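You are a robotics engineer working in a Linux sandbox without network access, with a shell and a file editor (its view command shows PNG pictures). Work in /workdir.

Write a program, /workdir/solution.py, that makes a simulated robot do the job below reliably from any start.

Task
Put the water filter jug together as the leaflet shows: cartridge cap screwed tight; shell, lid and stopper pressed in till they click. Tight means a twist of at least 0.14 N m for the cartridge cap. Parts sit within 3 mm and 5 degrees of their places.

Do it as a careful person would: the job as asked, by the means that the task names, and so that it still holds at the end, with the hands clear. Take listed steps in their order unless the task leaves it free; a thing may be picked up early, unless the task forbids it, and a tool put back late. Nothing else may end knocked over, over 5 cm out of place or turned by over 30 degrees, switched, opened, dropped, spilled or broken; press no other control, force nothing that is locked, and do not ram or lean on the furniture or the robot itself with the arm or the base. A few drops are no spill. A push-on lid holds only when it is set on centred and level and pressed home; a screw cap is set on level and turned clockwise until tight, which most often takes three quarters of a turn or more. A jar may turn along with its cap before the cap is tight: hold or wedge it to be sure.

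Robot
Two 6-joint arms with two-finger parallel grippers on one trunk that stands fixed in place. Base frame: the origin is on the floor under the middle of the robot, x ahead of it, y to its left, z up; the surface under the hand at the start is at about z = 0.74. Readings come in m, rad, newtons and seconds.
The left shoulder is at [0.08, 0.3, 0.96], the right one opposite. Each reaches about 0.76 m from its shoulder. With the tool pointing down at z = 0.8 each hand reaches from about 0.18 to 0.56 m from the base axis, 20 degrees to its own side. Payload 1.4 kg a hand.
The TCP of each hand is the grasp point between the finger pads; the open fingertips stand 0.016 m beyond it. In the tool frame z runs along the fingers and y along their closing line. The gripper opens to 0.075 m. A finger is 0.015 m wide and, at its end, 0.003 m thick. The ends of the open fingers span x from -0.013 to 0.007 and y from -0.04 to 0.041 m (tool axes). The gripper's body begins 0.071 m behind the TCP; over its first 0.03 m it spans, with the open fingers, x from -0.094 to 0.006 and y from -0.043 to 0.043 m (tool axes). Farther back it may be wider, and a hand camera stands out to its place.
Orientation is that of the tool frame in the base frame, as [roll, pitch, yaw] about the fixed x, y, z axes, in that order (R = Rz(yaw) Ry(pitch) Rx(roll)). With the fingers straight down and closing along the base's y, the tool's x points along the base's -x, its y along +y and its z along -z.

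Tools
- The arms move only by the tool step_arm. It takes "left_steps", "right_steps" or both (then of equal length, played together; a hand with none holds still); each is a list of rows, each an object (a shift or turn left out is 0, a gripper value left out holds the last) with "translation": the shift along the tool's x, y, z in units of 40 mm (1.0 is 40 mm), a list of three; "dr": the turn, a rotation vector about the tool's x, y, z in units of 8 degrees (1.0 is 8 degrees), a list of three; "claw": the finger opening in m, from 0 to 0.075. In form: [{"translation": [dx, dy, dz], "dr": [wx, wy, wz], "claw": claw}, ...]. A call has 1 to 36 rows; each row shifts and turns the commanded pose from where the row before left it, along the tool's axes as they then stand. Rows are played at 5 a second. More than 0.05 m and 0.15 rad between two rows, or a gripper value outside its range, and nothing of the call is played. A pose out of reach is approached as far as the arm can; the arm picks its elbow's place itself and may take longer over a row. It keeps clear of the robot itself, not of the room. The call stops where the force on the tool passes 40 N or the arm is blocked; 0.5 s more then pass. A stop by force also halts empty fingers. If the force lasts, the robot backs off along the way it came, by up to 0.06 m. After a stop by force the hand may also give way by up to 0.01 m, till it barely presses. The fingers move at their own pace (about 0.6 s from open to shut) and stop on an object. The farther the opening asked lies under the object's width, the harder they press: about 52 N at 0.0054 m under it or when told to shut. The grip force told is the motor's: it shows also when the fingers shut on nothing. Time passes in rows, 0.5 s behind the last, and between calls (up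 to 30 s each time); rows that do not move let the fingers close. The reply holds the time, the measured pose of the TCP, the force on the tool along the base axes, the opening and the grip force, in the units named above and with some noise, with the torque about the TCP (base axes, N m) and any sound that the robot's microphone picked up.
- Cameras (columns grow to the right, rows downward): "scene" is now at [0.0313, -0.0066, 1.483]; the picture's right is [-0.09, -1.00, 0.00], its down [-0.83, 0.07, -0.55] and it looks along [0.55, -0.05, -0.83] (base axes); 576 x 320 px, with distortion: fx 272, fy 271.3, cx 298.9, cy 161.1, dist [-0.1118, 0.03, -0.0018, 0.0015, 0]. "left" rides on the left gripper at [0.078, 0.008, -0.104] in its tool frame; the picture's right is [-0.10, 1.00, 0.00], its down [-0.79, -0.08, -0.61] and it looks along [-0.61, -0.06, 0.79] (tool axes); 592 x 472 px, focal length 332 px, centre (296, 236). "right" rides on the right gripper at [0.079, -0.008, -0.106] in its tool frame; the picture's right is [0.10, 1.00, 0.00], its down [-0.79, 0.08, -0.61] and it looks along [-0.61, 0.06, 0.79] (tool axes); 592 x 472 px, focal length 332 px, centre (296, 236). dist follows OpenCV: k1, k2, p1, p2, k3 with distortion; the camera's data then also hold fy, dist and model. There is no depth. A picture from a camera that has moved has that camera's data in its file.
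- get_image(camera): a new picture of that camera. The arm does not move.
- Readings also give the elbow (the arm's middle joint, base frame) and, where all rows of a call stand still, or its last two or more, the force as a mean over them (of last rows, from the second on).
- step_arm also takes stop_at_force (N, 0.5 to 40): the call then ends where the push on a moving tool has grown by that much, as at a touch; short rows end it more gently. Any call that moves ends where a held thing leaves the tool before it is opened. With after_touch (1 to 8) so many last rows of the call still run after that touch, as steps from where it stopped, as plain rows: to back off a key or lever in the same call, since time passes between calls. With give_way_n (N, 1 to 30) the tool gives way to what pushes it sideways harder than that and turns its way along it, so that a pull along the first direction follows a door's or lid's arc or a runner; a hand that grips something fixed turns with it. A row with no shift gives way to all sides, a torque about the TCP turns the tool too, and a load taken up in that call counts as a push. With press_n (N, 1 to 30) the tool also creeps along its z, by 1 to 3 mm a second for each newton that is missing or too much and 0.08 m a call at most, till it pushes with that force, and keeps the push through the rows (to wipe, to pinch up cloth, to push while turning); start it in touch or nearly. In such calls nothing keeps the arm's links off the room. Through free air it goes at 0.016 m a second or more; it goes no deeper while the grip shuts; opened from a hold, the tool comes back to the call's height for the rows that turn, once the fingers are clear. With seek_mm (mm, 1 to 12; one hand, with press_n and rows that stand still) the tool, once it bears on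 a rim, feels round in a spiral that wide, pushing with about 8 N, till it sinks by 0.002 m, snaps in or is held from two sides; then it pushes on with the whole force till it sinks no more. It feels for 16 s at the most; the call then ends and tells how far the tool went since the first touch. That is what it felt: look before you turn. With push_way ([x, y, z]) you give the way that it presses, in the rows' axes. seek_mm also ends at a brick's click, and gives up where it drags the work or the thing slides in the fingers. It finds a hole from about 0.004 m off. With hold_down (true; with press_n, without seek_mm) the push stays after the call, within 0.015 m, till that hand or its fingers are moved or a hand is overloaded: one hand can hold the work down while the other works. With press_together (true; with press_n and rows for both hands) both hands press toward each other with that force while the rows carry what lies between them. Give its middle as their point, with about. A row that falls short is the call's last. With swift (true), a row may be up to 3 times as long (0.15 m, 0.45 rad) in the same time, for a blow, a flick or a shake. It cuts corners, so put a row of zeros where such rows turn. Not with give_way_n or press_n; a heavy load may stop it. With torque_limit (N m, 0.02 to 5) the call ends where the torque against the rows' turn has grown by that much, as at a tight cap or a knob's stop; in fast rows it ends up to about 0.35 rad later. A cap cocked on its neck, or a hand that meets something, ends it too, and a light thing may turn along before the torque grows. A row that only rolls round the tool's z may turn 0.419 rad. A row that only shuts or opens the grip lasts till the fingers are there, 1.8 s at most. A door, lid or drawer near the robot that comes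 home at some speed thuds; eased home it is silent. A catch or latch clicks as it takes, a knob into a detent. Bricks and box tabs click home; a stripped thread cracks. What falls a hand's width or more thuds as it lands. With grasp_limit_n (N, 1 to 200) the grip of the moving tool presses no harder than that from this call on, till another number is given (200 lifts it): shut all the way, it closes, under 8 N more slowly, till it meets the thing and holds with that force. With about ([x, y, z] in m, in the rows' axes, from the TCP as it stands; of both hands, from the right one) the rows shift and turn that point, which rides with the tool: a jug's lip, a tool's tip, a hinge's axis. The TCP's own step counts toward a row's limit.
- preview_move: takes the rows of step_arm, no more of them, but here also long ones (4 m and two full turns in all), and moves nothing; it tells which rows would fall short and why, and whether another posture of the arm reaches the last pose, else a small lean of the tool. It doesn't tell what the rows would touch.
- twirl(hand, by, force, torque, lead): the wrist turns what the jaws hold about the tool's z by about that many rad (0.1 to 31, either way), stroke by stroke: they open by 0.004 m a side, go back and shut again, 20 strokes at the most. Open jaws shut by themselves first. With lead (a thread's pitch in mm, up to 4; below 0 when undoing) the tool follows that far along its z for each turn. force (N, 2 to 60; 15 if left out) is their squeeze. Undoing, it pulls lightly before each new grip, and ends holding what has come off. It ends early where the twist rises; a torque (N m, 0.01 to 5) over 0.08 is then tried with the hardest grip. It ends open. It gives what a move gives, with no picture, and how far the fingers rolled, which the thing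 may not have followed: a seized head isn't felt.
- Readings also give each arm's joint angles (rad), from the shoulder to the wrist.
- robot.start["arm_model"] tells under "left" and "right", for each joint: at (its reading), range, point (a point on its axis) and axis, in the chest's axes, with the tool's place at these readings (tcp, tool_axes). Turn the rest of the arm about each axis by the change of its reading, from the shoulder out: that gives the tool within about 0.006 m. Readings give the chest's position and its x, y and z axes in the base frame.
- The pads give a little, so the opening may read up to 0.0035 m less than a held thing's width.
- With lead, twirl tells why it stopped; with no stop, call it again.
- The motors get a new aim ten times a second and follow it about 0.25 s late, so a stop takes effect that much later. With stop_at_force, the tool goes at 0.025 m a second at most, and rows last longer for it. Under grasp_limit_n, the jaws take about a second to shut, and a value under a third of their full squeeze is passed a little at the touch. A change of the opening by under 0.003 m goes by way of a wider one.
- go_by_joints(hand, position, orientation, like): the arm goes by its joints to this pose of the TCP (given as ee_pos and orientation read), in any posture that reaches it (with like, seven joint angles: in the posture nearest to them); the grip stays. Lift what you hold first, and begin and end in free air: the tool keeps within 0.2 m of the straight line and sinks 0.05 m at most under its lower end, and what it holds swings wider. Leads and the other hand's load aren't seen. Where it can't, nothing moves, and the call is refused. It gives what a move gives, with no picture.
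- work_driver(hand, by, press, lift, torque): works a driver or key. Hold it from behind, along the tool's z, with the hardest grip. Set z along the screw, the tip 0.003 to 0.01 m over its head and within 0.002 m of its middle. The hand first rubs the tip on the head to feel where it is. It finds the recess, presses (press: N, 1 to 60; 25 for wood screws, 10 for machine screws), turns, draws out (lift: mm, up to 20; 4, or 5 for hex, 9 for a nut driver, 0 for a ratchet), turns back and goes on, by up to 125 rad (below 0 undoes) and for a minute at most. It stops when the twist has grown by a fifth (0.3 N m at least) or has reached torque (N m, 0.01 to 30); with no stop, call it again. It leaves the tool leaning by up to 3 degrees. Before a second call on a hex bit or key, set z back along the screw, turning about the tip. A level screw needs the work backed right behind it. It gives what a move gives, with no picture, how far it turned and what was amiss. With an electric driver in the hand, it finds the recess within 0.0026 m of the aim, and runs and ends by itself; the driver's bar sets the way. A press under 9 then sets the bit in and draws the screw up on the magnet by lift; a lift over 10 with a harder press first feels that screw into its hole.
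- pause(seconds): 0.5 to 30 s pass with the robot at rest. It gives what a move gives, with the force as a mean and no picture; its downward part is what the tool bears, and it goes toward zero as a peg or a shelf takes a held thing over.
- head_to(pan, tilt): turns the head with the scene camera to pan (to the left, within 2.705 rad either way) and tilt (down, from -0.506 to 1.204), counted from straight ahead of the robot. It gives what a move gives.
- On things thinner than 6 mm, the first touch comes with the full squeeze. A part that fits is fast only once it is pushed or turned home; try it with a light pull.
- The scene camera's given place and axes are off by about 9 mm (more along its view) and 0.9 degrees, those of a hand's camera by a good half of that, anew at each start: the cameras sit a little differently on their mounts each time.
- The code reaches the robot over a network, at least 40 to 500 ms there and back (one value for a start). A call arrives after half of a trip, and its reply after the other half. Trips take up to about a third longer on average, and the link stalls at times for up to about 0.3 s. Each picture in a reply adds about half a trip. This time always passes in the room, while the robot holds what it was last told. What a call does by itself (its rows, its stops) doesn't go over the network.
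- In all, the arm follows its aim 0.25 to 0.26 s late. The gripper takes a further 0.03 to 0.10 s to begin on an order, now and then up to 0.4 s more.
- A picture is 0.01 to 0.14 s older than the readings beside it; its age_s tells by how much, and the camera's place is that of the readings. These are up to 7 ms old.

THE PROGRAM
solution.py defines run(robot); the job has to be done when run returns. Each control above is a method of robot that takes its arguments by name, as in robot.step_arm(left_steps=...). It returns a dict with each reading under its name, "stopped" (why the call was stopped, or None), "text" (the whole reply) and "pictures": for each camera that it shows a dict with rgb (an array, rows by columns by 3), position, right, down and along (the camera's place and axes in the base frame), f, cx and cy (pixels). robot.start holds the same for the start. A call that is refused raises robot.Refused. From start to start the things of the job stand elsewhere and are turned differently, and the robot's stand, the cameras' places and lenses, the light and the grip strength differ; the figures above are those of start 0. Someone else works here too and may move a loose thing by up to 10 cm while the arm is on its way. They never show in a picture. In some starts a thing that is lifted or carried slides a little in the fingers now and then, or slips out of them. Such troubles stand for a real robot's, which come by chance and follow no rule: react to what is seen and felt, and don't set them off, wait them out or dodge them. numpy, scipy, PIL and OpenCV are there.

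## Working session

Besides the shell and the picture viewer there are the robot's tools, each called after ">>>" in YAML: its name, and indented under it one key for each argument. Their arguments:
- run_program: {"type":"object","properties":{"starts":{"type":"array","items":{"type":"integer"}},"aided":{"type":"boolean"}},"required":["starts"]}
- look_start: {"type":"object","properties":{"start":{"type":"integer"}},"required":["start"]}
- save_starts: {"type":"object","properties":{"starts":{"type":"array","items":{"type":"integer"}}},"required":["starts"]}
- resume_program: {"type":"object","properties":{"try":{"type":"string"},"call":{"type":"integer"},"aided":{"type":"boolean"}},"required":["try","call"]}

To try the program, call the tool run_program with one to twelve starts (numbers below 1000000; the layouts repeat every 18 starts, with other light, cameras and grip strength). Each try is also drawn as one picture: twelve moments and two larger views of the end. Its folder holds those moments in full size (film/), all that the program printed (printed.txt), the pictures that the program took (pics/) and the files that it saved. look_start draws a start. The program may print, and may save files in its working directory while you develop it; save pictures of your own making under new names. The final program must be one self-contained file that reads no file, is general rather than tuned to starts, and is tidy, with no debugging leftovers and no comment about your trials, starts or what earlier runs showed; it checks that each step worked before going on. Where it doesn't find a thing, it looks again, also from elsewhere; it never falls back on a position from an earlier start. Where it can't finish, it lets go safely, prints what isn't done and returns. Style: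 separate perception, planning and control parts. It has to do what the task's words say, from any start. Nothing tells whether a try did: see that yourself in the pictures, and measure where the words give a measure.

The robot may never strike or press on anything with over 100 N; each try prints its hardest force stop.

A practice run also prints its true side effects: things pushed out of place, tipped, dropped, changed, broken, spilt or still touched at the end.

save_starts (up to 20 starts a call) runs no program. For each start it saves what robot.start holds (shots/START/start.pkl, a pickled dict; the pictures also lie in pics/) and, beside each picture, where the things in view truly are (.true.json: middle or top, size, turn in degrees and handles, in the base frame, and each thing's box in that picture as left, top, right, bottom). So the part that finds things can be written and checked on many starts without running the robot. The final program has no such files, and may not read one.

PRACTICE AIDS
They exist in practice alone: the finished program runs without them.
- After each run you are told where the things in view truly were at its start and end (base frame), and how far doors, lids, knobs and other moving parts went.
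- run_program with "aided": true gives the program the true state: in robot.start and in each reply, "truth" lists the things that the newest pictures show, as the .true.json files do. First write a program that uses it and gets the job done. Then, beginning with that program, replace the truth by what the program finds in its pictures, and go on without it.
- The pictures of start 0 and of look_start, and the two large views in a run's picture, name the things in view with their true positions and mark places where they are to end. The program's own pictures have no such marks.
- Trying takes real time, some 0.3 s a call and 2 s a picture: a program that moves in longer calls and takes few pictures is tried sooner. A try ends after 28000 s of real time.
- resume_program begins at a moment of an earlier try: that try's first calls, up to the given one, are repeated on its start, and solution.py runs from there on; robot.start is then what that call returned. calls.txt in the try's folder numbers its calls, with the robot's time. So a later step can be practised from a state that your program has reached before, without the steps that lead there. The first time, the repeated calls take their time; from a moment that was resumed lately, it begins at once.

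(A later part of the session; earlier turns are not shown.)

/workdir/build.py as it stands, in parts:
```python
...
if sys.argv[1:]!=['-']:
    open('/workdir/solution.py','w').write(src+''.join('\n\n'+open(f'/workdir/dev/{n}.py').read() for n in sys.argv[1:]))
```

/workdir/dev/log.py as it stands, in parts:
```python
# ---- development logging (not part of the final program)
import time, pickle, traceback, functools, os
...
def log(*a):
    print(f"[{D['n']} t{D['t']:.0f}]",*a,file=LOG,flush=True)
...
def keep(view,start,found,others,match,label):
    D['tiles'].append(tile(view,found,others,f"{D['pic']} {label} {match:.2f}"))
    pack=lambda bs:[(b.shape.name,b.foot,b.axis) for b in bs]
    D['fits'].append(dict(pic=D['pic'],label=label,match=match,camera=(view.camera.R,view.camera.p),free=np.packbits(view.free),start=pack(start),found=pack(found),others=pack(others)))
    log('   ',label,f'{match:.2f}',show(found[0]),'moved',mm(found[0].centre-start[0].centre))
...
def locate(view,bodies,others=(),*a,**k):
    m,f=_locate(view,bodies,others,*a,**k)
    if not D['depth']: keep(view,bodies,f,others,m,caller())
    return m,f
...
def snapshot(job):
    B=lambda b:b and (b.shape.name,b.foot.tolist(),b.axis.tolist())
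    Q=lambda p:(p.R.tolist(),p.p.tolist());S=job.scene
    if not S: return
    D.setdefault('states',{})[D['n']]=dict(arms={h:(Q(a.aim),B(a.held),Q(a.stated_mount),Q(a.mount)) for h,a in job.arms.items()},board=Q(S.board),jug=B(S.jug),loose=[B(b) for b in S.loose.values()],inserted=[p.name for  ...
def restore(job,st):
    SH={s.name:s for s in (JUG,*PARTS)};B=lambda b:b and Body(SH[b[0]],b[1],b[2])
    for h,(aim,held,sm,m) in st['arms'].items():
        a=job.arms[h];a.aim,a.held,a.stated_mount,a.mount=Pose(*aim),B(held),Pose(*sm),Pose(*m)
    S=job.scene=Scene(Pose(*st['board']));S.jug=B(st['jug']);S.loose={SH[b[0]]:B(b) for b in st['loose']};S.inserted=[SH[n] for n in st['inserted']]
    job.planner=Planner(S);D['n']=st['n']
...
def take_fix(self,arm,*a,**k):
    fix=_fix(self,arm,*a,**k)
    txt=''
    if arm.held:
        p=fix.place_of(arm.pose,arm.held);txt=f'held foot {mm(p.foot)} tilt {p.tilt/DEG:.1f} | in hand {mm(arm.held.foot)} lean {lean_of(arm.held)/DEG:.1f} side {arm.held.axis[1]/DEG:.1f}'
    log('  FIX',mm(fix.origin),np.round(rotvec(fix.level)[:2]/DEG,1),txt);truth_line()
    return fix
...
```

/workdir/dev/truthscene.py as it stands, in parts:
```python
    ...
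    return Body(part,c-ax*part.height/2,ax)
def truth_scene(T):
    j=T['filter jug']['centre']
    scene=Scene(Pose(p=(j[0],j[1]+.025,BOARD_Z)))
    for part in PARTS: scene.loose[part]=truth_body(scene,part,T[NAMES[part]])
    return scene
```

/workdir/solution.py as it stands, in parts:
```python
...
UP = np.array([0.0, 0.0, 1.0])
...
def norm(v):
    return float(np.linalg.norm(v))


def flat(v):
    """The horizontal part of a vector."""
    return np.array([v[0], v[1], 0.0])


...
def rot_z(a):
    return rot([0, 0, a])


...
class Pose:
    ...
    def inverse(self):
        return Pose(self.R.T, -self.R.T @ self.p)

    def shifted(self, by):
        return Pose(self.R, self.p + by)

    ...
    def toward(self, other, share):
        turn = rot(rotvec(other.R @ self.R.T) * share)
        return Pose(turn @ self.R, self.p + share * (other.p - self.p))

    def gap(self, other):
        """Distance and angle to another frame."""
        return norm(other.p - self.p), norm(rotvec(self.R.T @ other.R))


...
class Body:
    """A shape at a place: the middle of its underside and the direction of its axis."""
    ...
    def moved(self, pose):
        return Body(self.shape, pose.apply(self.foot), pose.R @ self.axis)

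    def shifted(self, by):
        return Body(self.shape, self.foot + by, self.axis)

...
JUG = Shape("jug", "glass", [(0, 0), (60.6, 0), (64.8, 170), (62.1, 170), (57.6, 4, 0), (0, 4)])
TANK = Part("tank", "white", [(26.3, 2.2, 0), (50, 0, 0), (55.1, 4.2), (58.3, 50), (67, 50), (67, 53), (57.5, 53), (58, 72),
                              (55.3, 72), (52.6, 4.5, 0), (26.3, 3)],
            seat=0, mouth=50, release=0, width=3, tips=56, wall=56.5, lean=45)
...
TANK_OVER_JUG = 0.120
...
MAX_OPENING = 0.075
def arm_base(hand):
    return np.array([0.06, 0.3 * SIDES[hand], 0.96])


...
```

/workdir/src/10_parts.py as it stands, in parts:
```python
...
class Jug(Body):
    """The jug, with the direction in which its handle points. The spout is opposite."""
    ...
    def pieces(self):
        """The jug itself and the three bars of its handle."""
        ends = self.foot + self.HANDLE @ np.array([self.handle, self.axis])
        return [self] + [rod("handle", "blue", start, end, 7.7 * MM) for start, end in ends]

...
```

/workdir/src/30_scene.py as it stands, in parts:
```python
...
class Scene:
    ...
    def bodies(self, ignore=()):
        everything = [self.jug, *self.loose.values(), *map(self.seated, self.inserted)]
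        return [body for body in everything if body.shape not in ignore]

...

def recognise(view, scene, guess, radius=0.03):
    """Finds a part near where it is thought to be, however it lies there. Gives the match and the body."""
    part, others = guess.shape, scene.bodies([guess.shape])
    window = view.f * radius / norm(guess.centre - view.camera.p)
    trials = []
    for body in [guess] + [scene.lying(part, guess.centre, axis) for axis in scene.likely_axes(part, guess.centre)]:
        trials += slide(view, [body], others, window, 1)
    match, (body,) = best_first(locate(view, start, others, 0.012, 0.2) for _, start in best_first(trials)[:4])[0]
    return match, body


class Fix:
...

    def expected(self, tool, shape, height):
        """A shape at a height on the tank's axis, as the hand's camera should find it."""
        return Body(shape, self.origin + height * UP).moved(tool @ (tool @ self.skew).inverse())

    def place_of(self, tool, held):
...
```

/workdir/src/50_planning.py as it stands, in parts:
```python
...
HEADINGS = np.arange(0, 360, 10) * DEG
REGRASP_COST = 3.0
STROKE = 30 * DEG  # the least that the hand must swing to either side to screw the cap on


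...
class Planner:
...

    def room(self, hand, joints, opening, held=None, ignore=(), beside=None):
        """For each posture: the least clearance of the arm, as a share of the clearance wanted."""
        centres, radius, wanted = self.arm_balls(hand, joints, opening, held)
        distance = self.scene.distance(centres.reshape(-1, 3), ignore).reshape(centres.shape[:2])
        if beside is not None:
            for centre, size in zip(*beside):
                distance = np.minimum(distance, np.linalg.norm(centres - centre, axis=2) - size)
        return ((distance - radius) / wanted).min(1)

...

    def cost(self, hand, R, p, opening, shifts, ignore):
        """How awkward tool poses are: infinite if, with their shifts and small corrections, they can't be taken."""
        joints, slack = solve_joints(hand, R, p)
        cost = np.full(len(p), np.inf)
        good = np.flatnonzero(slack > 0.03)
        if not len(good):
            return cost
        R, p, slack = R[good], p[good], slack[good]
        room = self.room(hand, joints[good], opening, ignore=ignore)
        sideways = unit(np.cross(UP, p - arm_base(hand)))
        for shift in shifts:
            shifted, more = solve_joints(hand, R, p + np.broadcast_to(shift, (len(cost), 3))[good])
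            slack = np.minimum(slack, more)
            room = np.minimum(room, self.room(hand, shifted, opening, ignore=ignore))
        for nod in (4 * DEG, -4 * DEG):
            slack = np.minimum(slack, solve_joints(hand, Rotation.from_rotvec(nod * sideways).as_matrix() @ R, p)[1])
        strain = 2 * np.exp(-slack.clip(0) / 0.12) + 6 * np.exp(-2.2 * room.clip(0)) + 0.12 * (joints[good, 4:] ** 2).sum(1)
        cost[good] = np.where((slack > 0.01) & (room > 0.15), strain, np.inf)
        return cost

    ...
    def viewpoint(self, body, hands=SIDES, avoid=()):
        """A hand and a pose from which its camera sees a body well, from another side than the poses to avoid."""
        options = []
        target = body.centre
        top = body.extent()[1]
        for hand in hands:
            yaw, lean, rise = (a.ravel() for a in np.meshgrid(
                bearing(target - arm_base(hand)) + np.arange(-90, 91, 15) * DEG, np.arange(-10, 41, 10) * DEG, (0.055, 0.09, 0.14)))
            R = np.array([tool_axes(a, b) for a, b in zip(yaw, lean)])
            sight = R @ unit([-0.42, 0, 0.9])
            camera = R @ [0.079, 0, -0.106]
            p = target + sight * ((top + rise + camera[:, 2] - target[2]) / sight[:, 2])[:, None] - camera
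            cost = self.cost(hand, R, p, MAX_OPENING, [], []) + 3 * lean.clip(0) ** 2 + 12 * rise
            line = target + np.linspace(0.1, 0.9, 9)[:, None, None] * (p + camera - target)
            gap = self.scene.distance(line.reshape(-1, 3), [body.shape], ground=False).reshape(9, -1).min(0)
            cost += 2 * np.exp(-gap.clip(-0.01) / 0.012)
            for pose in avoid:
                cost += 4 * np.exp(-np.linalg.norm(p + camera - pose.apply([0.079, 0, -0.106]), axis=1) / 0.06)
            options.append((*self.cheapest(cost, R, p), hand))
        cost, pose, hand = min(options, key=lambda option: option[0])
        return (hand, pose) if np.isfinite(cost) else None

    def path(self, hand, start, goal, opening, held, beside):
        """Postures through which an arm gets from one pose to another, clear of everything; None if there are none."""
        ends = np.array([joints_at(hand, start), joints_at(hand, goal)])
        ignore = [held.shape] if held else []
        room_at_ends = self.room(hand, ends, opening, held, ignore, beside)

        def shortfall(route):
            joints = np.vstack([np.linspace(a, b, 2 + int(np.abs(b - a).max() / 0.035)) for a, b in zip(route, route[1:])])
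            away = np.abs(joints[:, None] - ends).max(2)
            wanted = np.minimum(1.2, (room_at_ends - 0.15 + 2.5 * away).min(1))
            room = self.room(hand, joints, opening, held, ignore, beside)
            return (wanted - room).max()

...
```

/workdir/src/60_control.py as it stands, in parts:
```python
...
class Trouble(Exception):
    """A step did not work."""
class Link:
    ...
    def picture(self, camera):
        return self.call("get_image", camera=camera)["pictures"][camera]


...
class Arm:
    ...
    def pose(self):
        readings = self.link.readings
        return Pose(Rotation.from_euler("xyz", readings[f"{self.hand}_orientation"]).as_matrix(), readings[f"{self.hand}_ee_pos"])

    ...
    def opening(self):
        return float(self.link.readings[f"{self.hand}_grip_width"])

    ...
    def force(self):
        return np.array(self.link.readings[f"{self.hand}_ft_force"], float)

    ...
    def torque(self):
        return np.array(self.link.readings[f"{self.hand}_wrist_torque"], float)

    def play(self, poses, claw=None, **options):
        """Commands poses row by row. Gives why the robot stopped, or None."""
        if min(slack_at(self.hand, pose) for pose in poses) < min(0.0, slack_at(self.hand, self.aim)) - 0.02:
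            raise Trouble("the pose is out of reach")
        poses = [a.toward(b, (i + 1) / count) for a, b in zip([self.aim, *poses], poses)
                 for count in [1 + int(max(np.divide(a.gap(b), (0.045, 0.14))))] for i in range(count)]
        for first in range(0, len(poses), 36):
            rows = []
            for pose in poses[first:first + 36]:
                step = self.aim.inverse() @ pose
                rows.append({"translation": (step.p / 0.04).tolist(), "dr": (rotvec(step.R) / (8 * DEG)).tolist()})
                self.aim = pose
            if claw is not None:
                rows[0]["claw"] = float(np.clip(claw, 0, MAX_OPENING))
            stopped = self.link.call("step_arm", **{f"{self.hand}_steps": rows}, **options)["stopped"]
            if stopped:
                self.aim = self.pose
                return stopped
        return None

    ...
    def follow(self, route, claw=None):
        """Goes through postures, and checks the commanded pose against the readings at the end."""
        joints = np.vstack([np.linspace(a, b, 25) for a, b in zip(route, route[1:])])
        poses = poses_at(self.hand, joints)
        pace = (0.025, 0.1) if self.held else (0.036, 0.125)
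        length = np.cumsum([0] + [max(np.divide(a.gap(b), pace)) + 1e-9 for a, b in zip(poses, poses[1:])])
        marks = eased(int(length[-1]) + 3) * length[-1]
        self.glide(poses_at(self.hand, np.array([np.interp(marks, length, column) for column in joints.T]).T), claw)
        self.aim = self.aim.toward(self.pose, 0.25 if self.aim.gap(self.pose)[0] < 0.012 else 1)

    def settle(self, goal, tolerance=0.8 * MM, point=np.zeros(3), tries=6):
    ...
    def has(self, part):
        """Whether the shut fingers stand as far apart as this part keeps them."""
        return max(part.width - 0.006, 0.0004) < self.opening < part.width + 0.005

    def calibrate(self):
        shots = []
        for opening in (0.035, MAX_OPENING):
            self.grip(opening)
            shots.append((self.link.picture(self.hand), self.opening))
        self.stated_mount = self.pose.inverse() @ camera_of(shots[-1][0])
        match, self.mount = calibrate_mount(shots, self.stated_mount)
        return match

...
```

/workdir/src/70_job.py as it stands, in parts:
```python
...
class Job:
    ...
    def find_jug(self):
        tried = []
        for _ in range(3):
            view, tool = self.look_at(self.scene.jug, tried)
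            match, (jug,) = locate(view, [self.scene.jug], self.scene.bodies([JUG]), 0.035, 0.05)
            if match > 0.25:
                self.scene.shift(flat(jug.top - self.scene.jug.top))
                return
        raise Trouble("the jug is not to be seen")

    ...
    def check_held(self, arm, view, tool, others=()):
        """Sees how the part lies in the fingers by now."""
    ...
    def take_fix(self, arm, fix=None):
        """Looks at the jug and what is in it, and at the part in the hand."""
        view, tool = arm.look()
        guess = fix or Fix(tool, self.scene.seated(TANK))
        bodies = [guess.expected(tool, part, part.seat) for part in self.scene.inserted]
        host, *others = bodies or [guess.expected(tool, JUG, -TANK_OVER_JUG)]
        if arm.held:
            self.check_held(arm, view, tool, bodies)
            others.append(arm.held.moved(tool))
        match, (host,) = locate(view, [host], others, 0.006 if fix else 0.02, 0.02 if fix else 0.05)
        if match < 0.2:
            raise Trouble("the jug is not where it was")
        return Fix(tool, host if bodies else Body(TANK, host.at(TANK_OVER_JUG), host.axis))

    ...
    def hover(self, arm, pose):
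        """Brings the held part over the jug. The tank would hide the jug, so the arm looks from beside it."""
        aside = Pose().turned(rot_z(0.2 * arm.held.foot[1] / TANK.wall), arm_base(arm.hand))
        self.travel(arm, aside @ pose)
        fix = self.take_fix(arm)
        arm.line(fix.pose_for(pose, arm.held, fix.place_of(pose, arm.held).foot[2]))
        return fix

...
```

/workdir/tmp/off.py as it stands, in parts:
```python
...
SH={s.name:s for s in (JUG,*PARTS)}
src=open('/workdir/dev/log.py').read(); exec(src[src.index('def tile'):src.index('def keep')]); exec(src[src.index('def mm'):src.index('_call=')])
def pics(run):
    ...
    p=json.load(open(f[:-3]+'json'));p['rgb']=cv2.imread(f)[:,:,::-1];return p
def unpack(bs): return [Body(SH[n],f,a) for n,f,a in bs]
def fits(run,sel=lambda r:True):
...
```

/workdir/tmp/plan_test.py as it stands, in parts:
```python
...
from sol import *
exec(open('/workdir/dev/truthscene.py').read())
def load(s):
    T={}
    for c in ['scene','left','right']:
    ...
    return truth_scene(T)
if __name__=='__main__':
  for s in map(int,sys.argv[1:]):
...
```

View /workdir/start0/pics/000_scene.png

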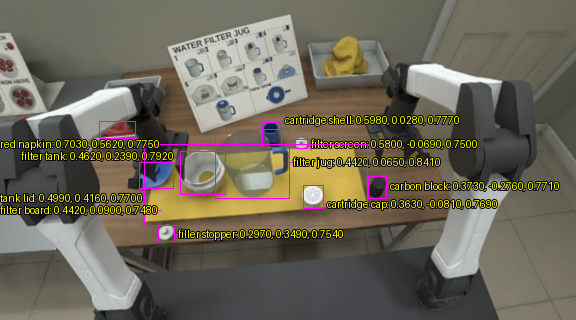

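```bash
cd /workdir && ls runs/007_start0 runs/007_start0/film; cat shots/0/pics/000_scene.true.json | head -c 3500; echo; W=200 ./lg 007_start0 0 2000 | tail -75
```

```text
runs/007_start0:
calls.txt
film
film.png
fits.pkl
fits0.jpg
fits1.jpg
fits2.jpg
log.txt
moves.txt
pics
printed.txt
solution.py

runs/007_start0/film:
00_0s.png
01_24s.png
02_57s.png
03_79s.png
04_102s.png
05_129s.png
06_178s.png
07_226s.png
08_279s.png
09_351s.png
10_456s.png
11_537s.png
{"time_s": 0.0, "things": [{"name": "filter tank", "centre": [0.462, 0.239, 0.792], "size": [0.134, 0.134, 0.072], "yaw": 175.0, "tilt": 0, "foot_top_z": [0.756, 0.828], "box": [180, 151, 225, 194]}, {"name": "carbon block", "centre": [0.373, -0.276, 0.771], "size": [0.042, 0.042, 0.062], "yaw": 171.0, "tilt": 0, "foot_top_z": [0.74, 0.802], "box": [368, 176, 386, 198]}, {"name": "filter screen", "centre": [0.58, -0.069, 0.75], "size": [0.042, 0.042, 0.02], "yaw": 124.0, "tilt": 0, "foot_top_z": [0.74, 0.76], "box": [295, 139, 307, 148]}, {"name": "cartridge shell", "centre": [0.598, 0.028, 0.777], "size": [0.062, 0.062, 0.075], "yaw": 41.0, "tilt": 0, "foot_top_z": [0.74, 0.815], "box": [262, 122, 281, 147]}, {"name": "cartridge cap", "centre": [0.363, -0.081, 0.769], "size": [0.059, 0.059, 0.026], "yaw": 75.0, "tilt": 0, "foot_top_z": [0.756, 0.782], "box": [303, 185, 323, 208]}, {"name": "tank lid", "centre": [0.499, 0.416, 0.77], "size": [0.12, 0.12, 0.028], "yaw": -107.0, "tilt": 0, "foot_top_z": [0.756, 0.784], "box": [139, 162, 173, 188]}, {"name": "filler stopper", "centre": [0.297, 0.349, 0.754], "size": [0.044, 0.044, 0.029], "yaw": -112.0, "tilt": 0, "foot_top_z": [0.74, 0.769], "box": [158, 225, 174, 241]}, {"name": "filter jug", "centre": [0.442, 0.065, 0.841], "size": [0.178, 0.129, 0.17], "yaw": -90.0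, "tilt": 0, "foot_top_z": [0.756, 0.926], "box": [215, 129, 289, 198]}, {"name": "filter board", "centre": [0.442, 0.09, 0.748], "size": [0.66, 0.22, 0.016], "yaw": -90.0, "tilt": 0, "foot_top_z": [0.74, 0.756], "box": [144, 144, 367, 225]}, {"name": "red napkin", "centre": [0.703, 0.562, 0.775], "corners": [[0.637, 0.542, 0.759], [0.705, 0.465, 0.776], [0.83, 0.563, 0.763], [0.685, 0.671, 0.754]], "top_z": 0.816, "own_corners": [[0.661, 0.551, 0.753], [0.752, 0.497, 0.746], [0.83, 0.563, 0.763], [0.657, 0.668, 0.745]], "lies_open": 0.4, "box": [99, 121, 135, 138]}]}
[305 t461] travel right 0.0750
[307 t465] examine 0.72 cap c[362.7 -73.4 769.3] ax[-0.2 -2.6] tilt2.6 moved [-1 13.6 0.3]
[307 t465] take left cap c[0.5 0 14.9] ax[-19.6 -0 ] tilt160.0 
[307 t465] travel left 0.0750
[307 t465] travel right 
[310 t479] take 0.77 cap c[362.3 -86.8 770.6] ax[0.1 2 ] tilt2.0 moved [-0.4 -13.4 1.6]
[312 t482] take 0.73 cap c[362.2 -86.5 770.6] ax[-0 2.] tilt2.0 moved [-0.1 0.3 -0 ]
[323 t498] check_held 0.62 cap c[362.8 -84.9 809.4] ax[-0.1 1.6] tilt1.6 moved [1 0.2 1.6]
[323 t498] insert left
[323 t498] travel left 
[325 t503] check_held 0.50 cap c[436.6 85.1 981.2] ax[-2.4 -0 ] tilt2.4 moved [-4.7 1.2 5.4]
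[325 t503] take_fix 0.60 tank c[445.2 86.6 913.2] ax[-0.1 1.9] tilt1.9 moved [2.5 2.6 1.2]
[325 t503] FIX [445 89.1 877.3] [1.9 0.1] held foot [-7.4 -3.4 91.5] tilt 3.3 | in hand [5.7 0 19.4] lean 17.1 side 0.4
[325 t503] TRUTH jug [442 90.5] -90.0 | tank [1 0.5 0 ] y163 t0 | cap [-4 -4.5 87 ] y41 t3
[326 t506] centre_over left 0.0495 0.0020
[328 t509] check_held 0.69 cap c[449.4 86.8 932.6] ax[3 0.6] tilt3.1 moved [3.9 -1.2 -5.4]
[328 t509] take_fix 0.67 tank c[444.9 87.9 913.4] ax[-0.3 1.9] tilt1.9 moved [-0.2 -0.1 0.1]
[328 t509] FIX [444.8 88.9 877.4] [1.9 0.3] held foot [3.7 -1.5 42.3] tilt 3.5 | in hand [4 -0.2 25.6] lean 19.9 side 0.3
[328 t509] TRUTH jug [442 90.5] -90.0 | tank [1 0.5 0 ] y163 t0 | cap [5 -1.5 43 ] y41 t4
[331 t513] check_held 0.64 cap c[445 88.4 939.2] ax[-0 1.6] tilt1.6 moved [-0.3 0 0.2]
[331 t513] take_fix 0.66 tank c[444.3 86.3 914 ] ax[-0.3 1.8] tilt1.8 moved [-0.7 -1.4 0.6]
[331 t513] FIX [444.1 87.4 877.9] [1.8 0.3] held foot [0.6 1.4 48.1] tilt 0.3 | in hand [4.2 -0.2 25.4] lean 19.9 side 0.2
[331 t513] TRUTH jug [442 90.5] -90.0 | tank [1 0.5 0 ] y163 t0 | cap [1 1.5 49 ] y41 t1
[331 t513] centre_over left 0.0425 0.0006
[335 t518] check_held 0.72 cap c[442 87.3 934.4] ax[0.8 1.4] tilt1.6 moved [-2.6 0.6 1.5]
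[335 t518] take_fix 0.71 tank c[444.4 86.2 913.7] ax[-0.2 1.8] tilt1.8 moved [0.2 -0.3 -0.3]
[335 t518] FIX [444.3 87.1 877.6] [1.8 0.2] held foot [-2.7 1 44 ] tilt 1.1 | in hand [6.3 -0.2 23 ] lean 20.9 side 0.2
[335 t518] TRUTH jug [442 90.5] -90.0 | tank [1 0.5 0 ] y163 t0 | cap [1 0.5 43 ] y41 t1
[343 t529] check_held 0.73 cap c[444.7 86.6 932.9] ax[0 1.6] tilt1.6 moved [-0 0 0.]
[343 t529] take_fix 0.69 tank c[444.5 86.8 914 ] ax[-0.3 1.8] tilt1.8 moved [0.1 0.6 0.4]
[343 t529] FIX [444.4 87.8 878 ] [1.8 0.3] held foot [0.2 -0.5 41.8] tilt 0.3 | in hand [6.4 -0.2 22.9] lean 20.9 side 0.1
[343 t529] TRUTH jug [442 89.5] -90.0 | tank [1 1.5 0 ] y163 t0 | cap [3 -0.5 41 ] y41 t0
[348 t534] check_held 0.77 cap c[444.8 86.5 932.5] ax[-0.9 2.1] tilt2.3 moved [0.2 -0.1 -0.1]
[348 t534] take_fix 0.70 tank c[444.4 86.8 913.5] ax[-0.3 1.7] tilt1.7 moved [-0.1 -0.1 -0.5]
[348 t534] FIX [444.2 87.6 877.5] [1.7 0.3] held foot [1 -0.2 41.7] tilt 0.6 | in hand [6.2 -0.2 23.2] lean 20.9 side 0.1
[348 t534] TRUTH jug [442 89.5] -90.0 | tank [1 0.5 0 ] y163 t0 | cap [3 -0.5 42 ] y41 t1
[348 t534] screw left 
[349 t536] TROUBLE in screw : the robot refused a move: row 1 steps farther than a row can; nothing moved
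[349 t536] Traceback (most recent call last):
 File "solution.py", line 969, in call
 reply = getattr(self.robot, tool)(**arguments)
 ~~~~~~~~~~~~^^
Refused: row 1 steps farther than a row can; nothing moved
During handling of the above exception, another exception occurred:
Traceback (most recent call last):
 File "solution.py", line 1433, in run
 try: job.run()
 ~~~~~~~^^
 File "solution.py", line 1325, in run
 self.insert(self.fetch(part))
 ~~~~~~~~~~~^^^^^^^^^^^^^^^^^^
 File "solution.py", line 1414, in g
 try: return f(self,*a,**k)
 ~^^^^^^^^^^^^^
 File "solution.py", line 1283, in insert
 self.screw(arm, fix)
 ~~~~~~~~~~^^^^^^^^^^
 File "solution.py", line 1414, in g
 try: return f(self,*a,**k)
 ~^^^^^^^^^^^^^
 File "solution.py", line 1315, in screw
 arm.play([pushing_aim(arm.hand, start.turned(rot_z(angle), centre), -6 * UP, centre)])
 ~~~~~~~~^^^^^^^^^^^^^^^^^^^^^^^^^^^^^^^^^^^^^^^^^^^^^^^^^^^^^^^^^^^^^^^^^^^^^^^^^^^^^^
 File "solution.py", line 1022, in play
 stopped = self.link.call("step_arm", **{f"{self.hand}_steps": rows}, **options)["stopped"]
 ~~~~~~~~~~~~~~^^^^^^^^^^^^^^^^^^^^^^^^^^^^^^^^^^^^^^^^^^^^^^^^^^^^^^^
 File "solution.py", line 1361, in call
 r=_call(self,tool,**kw);D['n']+=1;D['t']=r.get('time',D['t'])
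 File "solution.py", line 971, in call
 raise Trouble(f"the robot refused a move: {refusal}")
<run_path>.Trouble: the robot refused a move: row 1 steps farther than a row can; nothing moved
```

```bash
cd /workdir && python - <<'E'
import re
def sub(f,a,b,n=1):
    s=open(f).read(); assert a in s,(f,a); open(f,'w').write(s.replace(a,b) if n==0 else s.replace(a,b,n))
sub('src/30_scene.py','''    def expected(self, tool, shape, height):
        """A shape at a height on the tank's axis, as the hand's camera should find it."""
        return Body(shape, self.origin + height * UP).moved(tool @ (tool @ self.skew).inverse())
''','''    def expected(self, tool, body):
        """A body counted from the tank's underside, as the hand's camera should find it."""
        return body.shifted(self.origin).moved(tool @ (tool @ self.skew).inverse())
''')
sub('src/70_job.py','''        bodies = [guess.expected(tool, part, part.seat) for part in self.scene.inserted]
        host, *others = bodies or [guess.expected(tool, JUG, -TANK_OVER_JUG)]
        if arm.held:
            self.check_held(arm, view, tool, bodies)
            others.append(arm.held.moved(tool))
        match, (host,) = locate(view, [host], others, 0.006 if fix else 0.02, 0.02 if fix else 0.05)
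''','''        bodies = [guess.expected(tool, Body(part, part.seat * UP)) for part in self.scene.inserted]
        jug = guess.expected(tool, Jug(-TANK_OVER_JUG * UP, UP, self.scene.jug.handle))
        hosts, others = bodies[:1] or jug.pieces(), bodies[1:]
        if arm.held:
            self.check_held(arm, view, tool, bodies)
            others.append(arm.held.moved(tool))
        match, (host, *_) = locate(view, hosts, others, 0.006 if fix else 0.02, 0.02 if fix else 0.05)
''')
sub('src/70_job.py','match, (jug,) = locate(view, [self.scene.jug], self','match, (jug, *_) = locate(view, self.scene.jug.pieces(), self')
sub('src/70_job.py','rot_z(0.2 * arm.held.foot[1] / TANK.wall)','rot_z(0.14 * arm.held.foot[1] / TANK.wall / norm(flat(pose.p - arm_base(arm.hand))))')
sub('src/50_planning.py','''    def room(self, hand, joints, opening, held=None, ignore=(), beside=None):''','''    def room(self, hand, joints, opening, held=None, ignore=(), beside=None, blind=False):''')
sub('src/50_planning.py','''        return ((distance - radius) / wanted).min(1)''','''        return ((distance - radius) / (BLIND_ROOM if blind else wanted)).min(1)''')
sub('src/50_planning.py','''REGRASP_COST = 3.0
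''','''REGRASP_COST = 3.0
BLIND_ROOM = 0.025  # the clearance wanted where no picture guides the hand
''')
sub('src/50_planning.py','opening, held, ignore, beside)','opening, held, ignore, beside, blind=True)',0)
sub('src/50_planning.py','def cost(self, hand, R, p, opening, shifts, ignore):','def cost(self, hand, R, p, opening, shifts, ignore, blind=False):')
sub('src/50_planning.py','room = self.room(hand, joints[good], opening, ignore=ignore)','room = self.room(hand, joints[good], opening, ignore=ignore, blind=blind)')
sub('src/50_planning.py','cost = self.cost(hand, R, p, MAX_OPENING, [], []) +','cost = 2 * self.cost(hand, R, p, MAX_OPENING, [], [], blind=True) +')
sub('src/60_control.py','''        self.aim = self.aim.toward(self.pose, 0.25 if self.aim.gap(self.pose)[0] < 0.012 else 1)
''','''        if self.aim.gap(self.pose)[0] > 0.025:
            raise Trouble("something holds the hand back")
        self.aim = self.aim.toward(self.pose, 0.25)
''')
sub('src/60_control.py','self.opening < part.width + 0.005','self.opening < part.width + (0.011 if part.wall else 0.005)')
sub('dev/log.py','fix.level','fix.skew.R')
sub('dev/log.py','''    pack=lambda bs:[(b.shape.name,b.foot,b.axis) for b in bs]''','''    pack=lambda bs:[(b.shape.name,b.foot,b.axis,getattr(b,'handle',None)) for b in bs if b.shape.name!='handle']''')
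sub('dev/log.py','''jug=B(S.jug),loose''','''jug=(S.jug.foot.tolist(),S.jug.axis.tolist(),S.jug.handle.tolist()),loose''')
sub('dev/log.py','''S.jug=B(st['jug'])''','''S.jug=Jug(*st['jug'])''')
sub('tmp/off.py','''def unpack(bs): return [Body(SH[n],f,a) for n,f,a in bs]''','''def unpack(bs): return [x for b in bs for x in (Jug(b[1],b[2],b[3] if len(b)>3 else (0,-1,0)).pieces() if b[0]=='jug' else [Body(SH[b[0]],b[1],b[2])])]''')
E
cat > tmp/mock.py <<'E'
"""mock.py N...: runs solution.py on a kinematic mock with perfect vision; catches Python errors and planning dead ends"""
import sys,os,json,pickle,glob,time,numpy as np
from scipy.spatial.transform import Rotation
def play(n,verbose):
    os.makedirs('/tmp/mock',exist_ok=True);os.chdir('/tmp/mock')
    src=open('/workdir/solution.py').read()
    cut=src.index('# ---- development logging') if '# ---- development logging' in src else len(src)
    G={'__name__':'sol'};exec(compile(src[:cut],'/workdir/solution.py','exec'),G)
    Pose,rot=G['Pose'],G['rot']
    G['locate']=lambda view,bodies,*a,**k:(0.8,list(bodies))
    G['refine']=lambda view,bodies,*a,**k:(0.8,list(bodies))
    G['recognise']=lambda view,scene,guess,*a,**k:(0.8,guess)
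    G['calibrate_mount']=lambda shots,stated:(0.9,stated)
    if os.path.exists('/workdir/tmp/mock_extra.py'): exec(open('/workdir/tmp/mock_extra.py').read(),G)
    exec(open('/workdir/dev/truthscene.py').read(),G)
    start=pickle.load(open(f'/workdir/shots/{n}/start.pkl','rb'))
    T={t['name']:t for f in glob.glob(f'/workdir/shots/{n}/pics/*.true.json') for t in json.load(open(f))['things']}
    start['truth']=list(T.values())
    exec(compile('\n'*src[:cut].count('\n')+src[cut:],'/workdir/solution.py','exec'),G)
    def survey(self,*a):
        s=G['truth_scene'](T);self.scene=s;self.planner=G['Planner'](s);return s
    G['Job'].survey=survey
    if 'keep' in G: G['keep']=lambda *a:None
    class R:
        class Refused(Exception): pass
        def __init__(s):
            s.start=start;s.t=0;s.w={h:.075 for h in G['SIDES']};s.width=0
            s.c={h:Pose(Rotation.from_euler('xyz',start[h+'_orientation']).as_matrix(),start[h+'_ee_pos']) for h in s.w}
            s.m={h:s.c[h].inverse()@G['camera_of'](start['pictures'][h]) for h in s.w}
        def reply(s):
            r={'stopped':None,'text':'heard: snap','time':s.t,'pictures':{}}
            for h,c in s.c.items(): r.update({h+'_ee_pos':c.p.tolist(),h+'_orientation':Rotation.from_matrix(c.R).as_euler('xyz').tolist(),h+'_grip_width':s.w[h],h+'_ft_force':[0,0,0],h+'_wrist_torque':[0,0,0]})
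            return r
        def step_arm(s,left_steps=None,right_steps=None,**k):
            for h,rows in (('left',left_steps),('right',right_steps)):
                if rows is None: continue
                json.dumps(rows);assert 1<=len(rows)<=36
                for r in rows:
                    t,d=np.array(r['translation'])*.04,np.array(r['dr'])*np.pi*8/180
                    assert np.linalg.norm(t)<.05 and np.linalg.norm(d)<.15
                    s.c[h]=s.c[h]@Pose(rot(d),t);s.t+=.2
                    if 'claw' in r:
                        f=sys._getframe();w=0
                        while f:
                            if f.f_code.co_name in('take','screw','stroke','regrip'): w=(f.f_locals['held'].shape if 'held' in f.f_locals else G['CAP']).width-.001;break
                            f=f.f_back
                        s.w[h]=max(r['claw'],w)
            s.t+=.8;return s.reply()
        def pause(s,seconds): s.t+=seconds;return s.reply()
        def head_to(s,**k): return s.reply()
        def get_image(s,camera):
            p=dict(start['pictures'][camera])
            if camera in s.c:
                c=s.c[camera]@s.m[camera];p.update(position=c.p,right=c.R[:,0],down=c.R[:,1],along=c.R[:,2])
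            return {'stopped':None,'text':'','pictures':{camera:p},'truth':start['truth']}
    r=R();t0=time.time();print(n,end=': ');G['run'](r)
    if 'LOG' in G:
        L=open('log.txt').read()
        if 'Traceback' in L and ('Trouble:' not in L or verbose): print(L[L.index('Traceback'):][-900:])
    else: print(f'sim {r.t:.0f} cpu {time.time()-t0:.0f}')
for n in sys.argv[1:]: play(int(n),len(sys.argv)==2)
E
python build.py truthscene log aided exp_clear && OMP_NUM_THREADS=1 python tmp/mock.py 0 3 5 10 12 13 16 6 2
```

```text
0: calls 384 sim 524 wall 7 cpu 7
3: calls 360 sim 507 wall 4 cpu 4
5: calls 394 sim 535 wall 6 cpu 6
10: calls 367 sim 495 wall 3 cpu 3
12: calls 360 sim 507 wall 4 cpu 4
13: calls 361 sim 512 wall 4 cpu 4
16: calls 387 sim 534 wall 6 cpu 6
6: calls 440 sim 618 wall 10 cpu 10
2: calls 416 sim 610 wall 10 cpu 10
```

>>> run_program:
  starts: [0,3,5,10,12,16]
  aided: true

```text
start 0: the program ran to its end; ended at 879 s after 539 calls; force stops 0; side effects: none; picture: runs/009_start0/film.png
truly, at the start (base frame, m): filter tank middle [0.462, 0.239, 0.792], turned 175.0 degrees; carbon block middle [0.373, -0.276, 0.771], turned 171.0 degrees; filter screen middle [0.58, -0.069, 0.75], turned 124.0 degrees; cartridge shell middle [0.598, 0.028, 0.777], turned 41.0 degrees; cartridge cap middle [0.363, -0.081, 0.769], turned 75.0 degrees; tank lid middle [0.499, 0.416, 0.77], turned -107.0 degrees; filler stopper middle [0.297, 0.349, 0.754], turned -112.0 degrees; filter jug middle [0.442, 0.065, 0.841], turned -90.0 degrees; filter board middle [0.442, 0.09, 0.748], turned -90.0 degrees; red napkin middle [0.703, 0.562, 0.775], its own corners [[0.661, 0.551, 0.753], [0.752, 0.497, 0.746], [0.83, 0.563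, 0.763], [0.657, 0.668, 0.745]], 40% lying open
truly, at the end (base frame, m): filter tank middle [0.447, 0.091, 0.912], turned 151.0 degrees; tank lid middle [0.448, 0.091, 0.955], turned -162.0 degrees; filler stopper middle [0.448, 0.091, 0.974], turned 140.0 degrees
calls 539 sim 879 wall 1304 cpu 32

start 3: the program ran to its end; ended at 486 s after 387 calls; force stops 0; side effects: filter screen is still touched; filter funnel is still touched; filter cap is still touched; picture: runs/009_start3/film.png
truly, at the start (base frame, m): filter tank middle [0.422, 0.145, 0.792], turned -90.0 degrees; carbon block middle [0.401, -0.169, 0.787], turned 15.0 degrees; filter screen middle [0.378, -0.362, 0.757], turned -70.0 degrees; cartridge shell middle [0.542, -0.237, 0.777], turned 36.0 degrees; cartridge cap middle [0.525, -0.15, 0.762], turned 92.0 degrees; tank lid middle [0.32, 0.324, 0.766], turned -58.0 degrees; filler stopper middle [0.464, 0.337, 0.761], turned 121.0 degrees; filter jug middle [0.392, -0.035, 0.841], turned -90.0 degrees; filter board middle [0.392, -0.01, 0.748], turned -90.0 degrees; red napkin middle [0.653, 0.462, 0.775], its own corners [[0.611, 0.451, 0.753], [0.702, 0.397, 0.746], [0.78, 0.463, 0.763], [0.607, 0.568, 0.745]], 40% lying open; blue tea towel middle [0.707, 0.494, 0.759], its own corners [[0.594, 0.541, 0.747], [0.7, 0.498, 0.745], [0.86, 0.429, 0.746], [0.702, 0.374, 0.745]], 23% lying open; linen basket middle [0.727, 0.473, 0.772], turned 0.0 degrees; green dish cloth middle [0.789, 0.477, 0.772], its own corners [[0.716, 0.391, 0.755], [0.86, 0.402, 0.745], [0.81, 0.47, 0.803], [0.697, 0.542, 0.805]], 32% lying open; filter leaflet middle [0.749, 0.024, 0.873], turned -89.0 degrees
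truly, at the end (base frame, m): filter tank middle [0.365, 0.017, 0.912], turned 31.0 degrees; carbon block middle [0.368, 0.016, 0.881], turned 93.0 degrees; filter screen middle [0.352, 0.022, 0.929], turned 167.0 degrees; cartridge shell middle [0.366, 0.017, 0.884], turned -172.0 degrees; cartridge cap middle [0.335, 0.021, 0.921], turned -137.0 degrees; tank lid middle [0.319, 0.325, 0.765], turned -58.0 degrees; filler stopper middle [0.464, 0.338, 0.761], turned 121.0 degrees; filter jug middle [0.387, 0.008, 0.841], turned -32.0 degrees; filter board middle [0.392, -0.01, 0.748], turned -90.0 degrees; filter leaflet middle [0.749, 0.024, 0.873], turned -89.0 degrees
EXC Trouble('the jug is not where it was')
calls 387 sim 485 wall 813 cpu 23

start 5: the program ran to its end; ended at 474 s after 376 calls; force stops 0; side effects: filter screen is still touched; filter funnel is still touched; filter cap is still touched; picture: runs/009_start5/film.png
truly, at the start (base frame, m): filter tank middle [0.448, 0.192, 0.792], turned -84.0 degrees; carbon block middle [0.559, 0.057, 0.771], turned -125.0 degrees; filter screen middle [0.524, -0.087, 0.757], turned -176.0 degrees; cartridge shell middle [0.479, -0.373, 0.77], turned -173.0 degrees; cartridge cap middle [0.375, -0.27, 0.769], turned 6.0 degrees; tank lid middle [0.43, 0.365, 0.77], turned 64.0 degrees; filler stopper middle [0.254, 0.098, 0.754], turned 124.0 degrees; filter jug middle [0.392, 0.015, 0.841], turned -90.0 degrees; filter board middle [0.392, 0.04, 0.748], turned -90.0 degrees; red napkin middle [0.653, 0.512, 0.775], its own corners [[0.611, 0.501, 0.753], [0.702, 0.447, 0.746], [0.78, 0.513, 0.763], [0.607, 0.618, 0.745]], 40% lying open; blue tea towel middle [0.707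, 0.544, 0.759], its own corners [[0.594, 0.591, 0.747], [0.7, 0.548, 0.745], [0.86, 0.479, 0.746], [0.702, 0.424, 0.745]], 23% lying open; filter leaflet middle [0.723, 0.042, 0.873], turned -96.0 degrees; linen basket middle [0.727, 0.523, 0.772], turned 0.0 degrees
truly, at the end (base frame, m): filter tank middle [0.388, 0.062, 0.915], turned 1.0 degrees; carbon block middle [0.392, 0.061, 0.881], turned -25.0 degrees; filter screen middle [0.374, 0.065, 0.932], turned -62.0 degrees; cartridge shell middle [0.39, 0.062, 0.884], turned 42.0 degrees; cartridge cap middle [0.357, 0.07, 0.918], turned 80.0 degrees; tank lid middle [0.43, 0.365, 0.77], turned 64.0 degrees; filler stopper middle [0.254, 0.098, 0.754], turned 124.0 degrees; filter jug middle [0.407, 0.049, 0.841], turned -42.0 degrees; filter board middle [0.392, 0.04, 0.748], turned -90.0 degrees; filter leaflet middle [0.723, 0.042, 0.873], turned -96.0 degrees
EXC Trouble('the jug is not where it was')
calls 376 sim 474 wall 779 cpu 22

start 10: the program ran to its end; ended at 467 s after 316 calls; force stops 0; side effects: filter funnel is still touched; picture: runs/009_start10/film.png
truly, at the start (base frame, m): filter tank middle [0.548, 0.097, 0.785], turned 95.0 degrees; carbon block middle [0.448, -0.199, 0.787], turned 93.0 degrees; filter screen middle [0.525, -0.066, 0.75], turned -131.0 degrees; cartridge shell middle [0.318, -0.161, 0.793], turned -166.0 degrees; cartridge cap middle [0.534, -0.264, 0.753], turned 134.0 degrees; tank lid middle [0.316, 0.35, 0.768], turned 87.0 degrees; filler stopper middle [0.441, 0.409, 0.754], turned 62.0 degrees; filter jug middle [0.392, 0.015, 0.841], turned -90.0 degrees; filter board middle [0.392, 0.04, 0.748], turned -90.0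 degrees; red napkin middle [0.653, 0.512, 0.775], its own corners [[0.611, 0.501, 0.753], [0.702, 0.447, 0.746], [0.78, 0.513, 0.763], [0.607, 0.618, 0.745]], 40% lying open; linen basket middle [0.727, 0.523, 0.772], turned 0.0 degrees; filter leaflet middle [0.761, 0.072, 0.873], turned -81.0 degrees
truly, at the end (base frame, m): filter tank middle [0.39, 0.072, 0.913], turned 144.0 degrees; carbon block middle [0.388, 0.072, 0.879], turned 176.0 degrees; filter screen middle [0.389, 0.073, 0.921], turned 158.0 degrees; cartridge shell middle [0.39, 0.072, 0.881], turned -93.0 degrees; cartridge cap middle [0.376, 0.099, 0.92], turned -148.0 degrees; tank lid middle [0.315, 0.351, 0.768], turned 87.0 degrees; filler stopper middle [0.441, 0.409, 0.754], turned 62.0 degrees; filter jug middle [0.404, 0.057, 0.841], turned -51.0 degrees; filter board middle [0.392, 0.04, 0.748], turned -90.0 degrees; filter leaflet middle [0.761, 0.072, 0.873], turned -81.0 degrees
EXC Trouble('the jug is not where it was')
calls 316 sim 467 wall 681 cpu 19

start 12: the program ran to its end; ended at 450 s after 320 calls; force stops 0; side effects: filter funnel is still touched; filter cap is still touched; picture: runs/009_start12/film.png
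truly, at the start (base frame, m): filter tank middle [0.522, 0.145, 0.792], turned -90.0 degrees; carbon block middle [0.593, -0.317, 0.787], turned -113.0 degrees; filter screen middle [0.351, -0.08, 0.75], turned -127.0 degrees; cartridge shell middle [0.411, -0.223, 0.793], turned -4.0 degrees; cartridge cap middle [0.503, -0.315, 0.769], turned -135.0 degrees; tank lid middle [0.42, 0.332, 0.765], turned -64.0 degrees; filler stopper middle [0.627, 0.291, 0.754], turned 37.0 degrees; filter jug middle [0.492, -0.035, 0.841], turned -90.0 degrees; filter board middle [0.492, -0.01, 0.748], turned -90.0 degrees; red napkin middle [0.753, 0.462, 0.775], its own corners [[0.711, 0.451, 0.753], [0.802, 0.397, 0.746], [0.88, 0.463, 0.763], [0.707, 0.568, 0.745]], 40% lying open
truly, at the end (base frame, m): filter tank middle [0.521, -0.014, 0.921], turned -84.0 degrees; carbon block middle [0.513, -0.015, 0.895], turned -85.0 degrees; filter screen middle [0.534, -0.007, 0.943], turned -43.0 degrees; cartridge shell middle [0.514, -0.014, 0.897], turned 2.0 degrees; cartridge cap middle [0.555, -0.021, 0.933], turned -103.0 degrees; tank lid middle [0.419, 0.332, 0.765], turned -64.0 degrees; filler stopper middle [0.627, 0.291, 0.754], turned 37.0 degrees; filter jug middle [0.531, -0.039, 0.842], turned -60.0 degrees; filter board middle [0.492, -0.01, 0.748], turned -90.0 degrees; filter leaflet middle [0.821, 0.015, 0.873], turned -78.0 degrees
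EXC Trouble('something holds the hand back')
calls 320 sim 450 wall 704 cpu 20

start 16: the program ran to its end; ended at 176 s after 131 calls; force stops 0; side effects: filter carbon is still touched; picture: runs/009_start16/film.png
truly, at the start (base frame, m): filter tank middle [0.472, 0.295, 0.792], turned -90.0 degrees; carbon block middle [0.362, -0.056, 0.787], turned -40.0 degrees; filter screen middle [0.395, -0.221, 0.75], turned -168.0 degrees; cartridge shell middle [0.599, 0.19, 0.777], turned 125.0 degrees; cartridge cap middle [0.552, -0.2, 0.762], turned 110.0 degrees; tank lid middle [0.406, 0.453, 0.77], turned -107.0 degrees; filler stopper middle [0.577, 0.422, 0.754], turned 148.0 degrees; filter jug middle [0.442, 0.115, 0.841], turned -90.0 degrees; red napkin middle [0.703, 0.612, 0.775], its own corners [[0.661, 0.601, 0.753], [0.752, 0.547, 0.746], [0.83, 0.613, 0.763], [0.657, 0.718, 0.745]], 40% lying open
truly, at the end (base frame, m): filter tank middle [0.437, 0.143, 0.912], turned -108.0 degrees; carbon block middle [0.359, -0.052, 0.817], turned -40.0 degrees; filter screen middle [0.395, -0.221, 0.75], turned -168.0 degrees; cartridge cap middle [0.552, -0.2, 0.762], turned 110.0 degrees; filter jug middle [0.441, 0.118, 0.841], turned -88.0 degrees; filter board middle [0.442, 0.14, 0.748], turned -90.0 degrees
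EXC Trouble("the carbon block can't be put in as it is held")
calls 131 sim 175 wall 235 cpu 9
```

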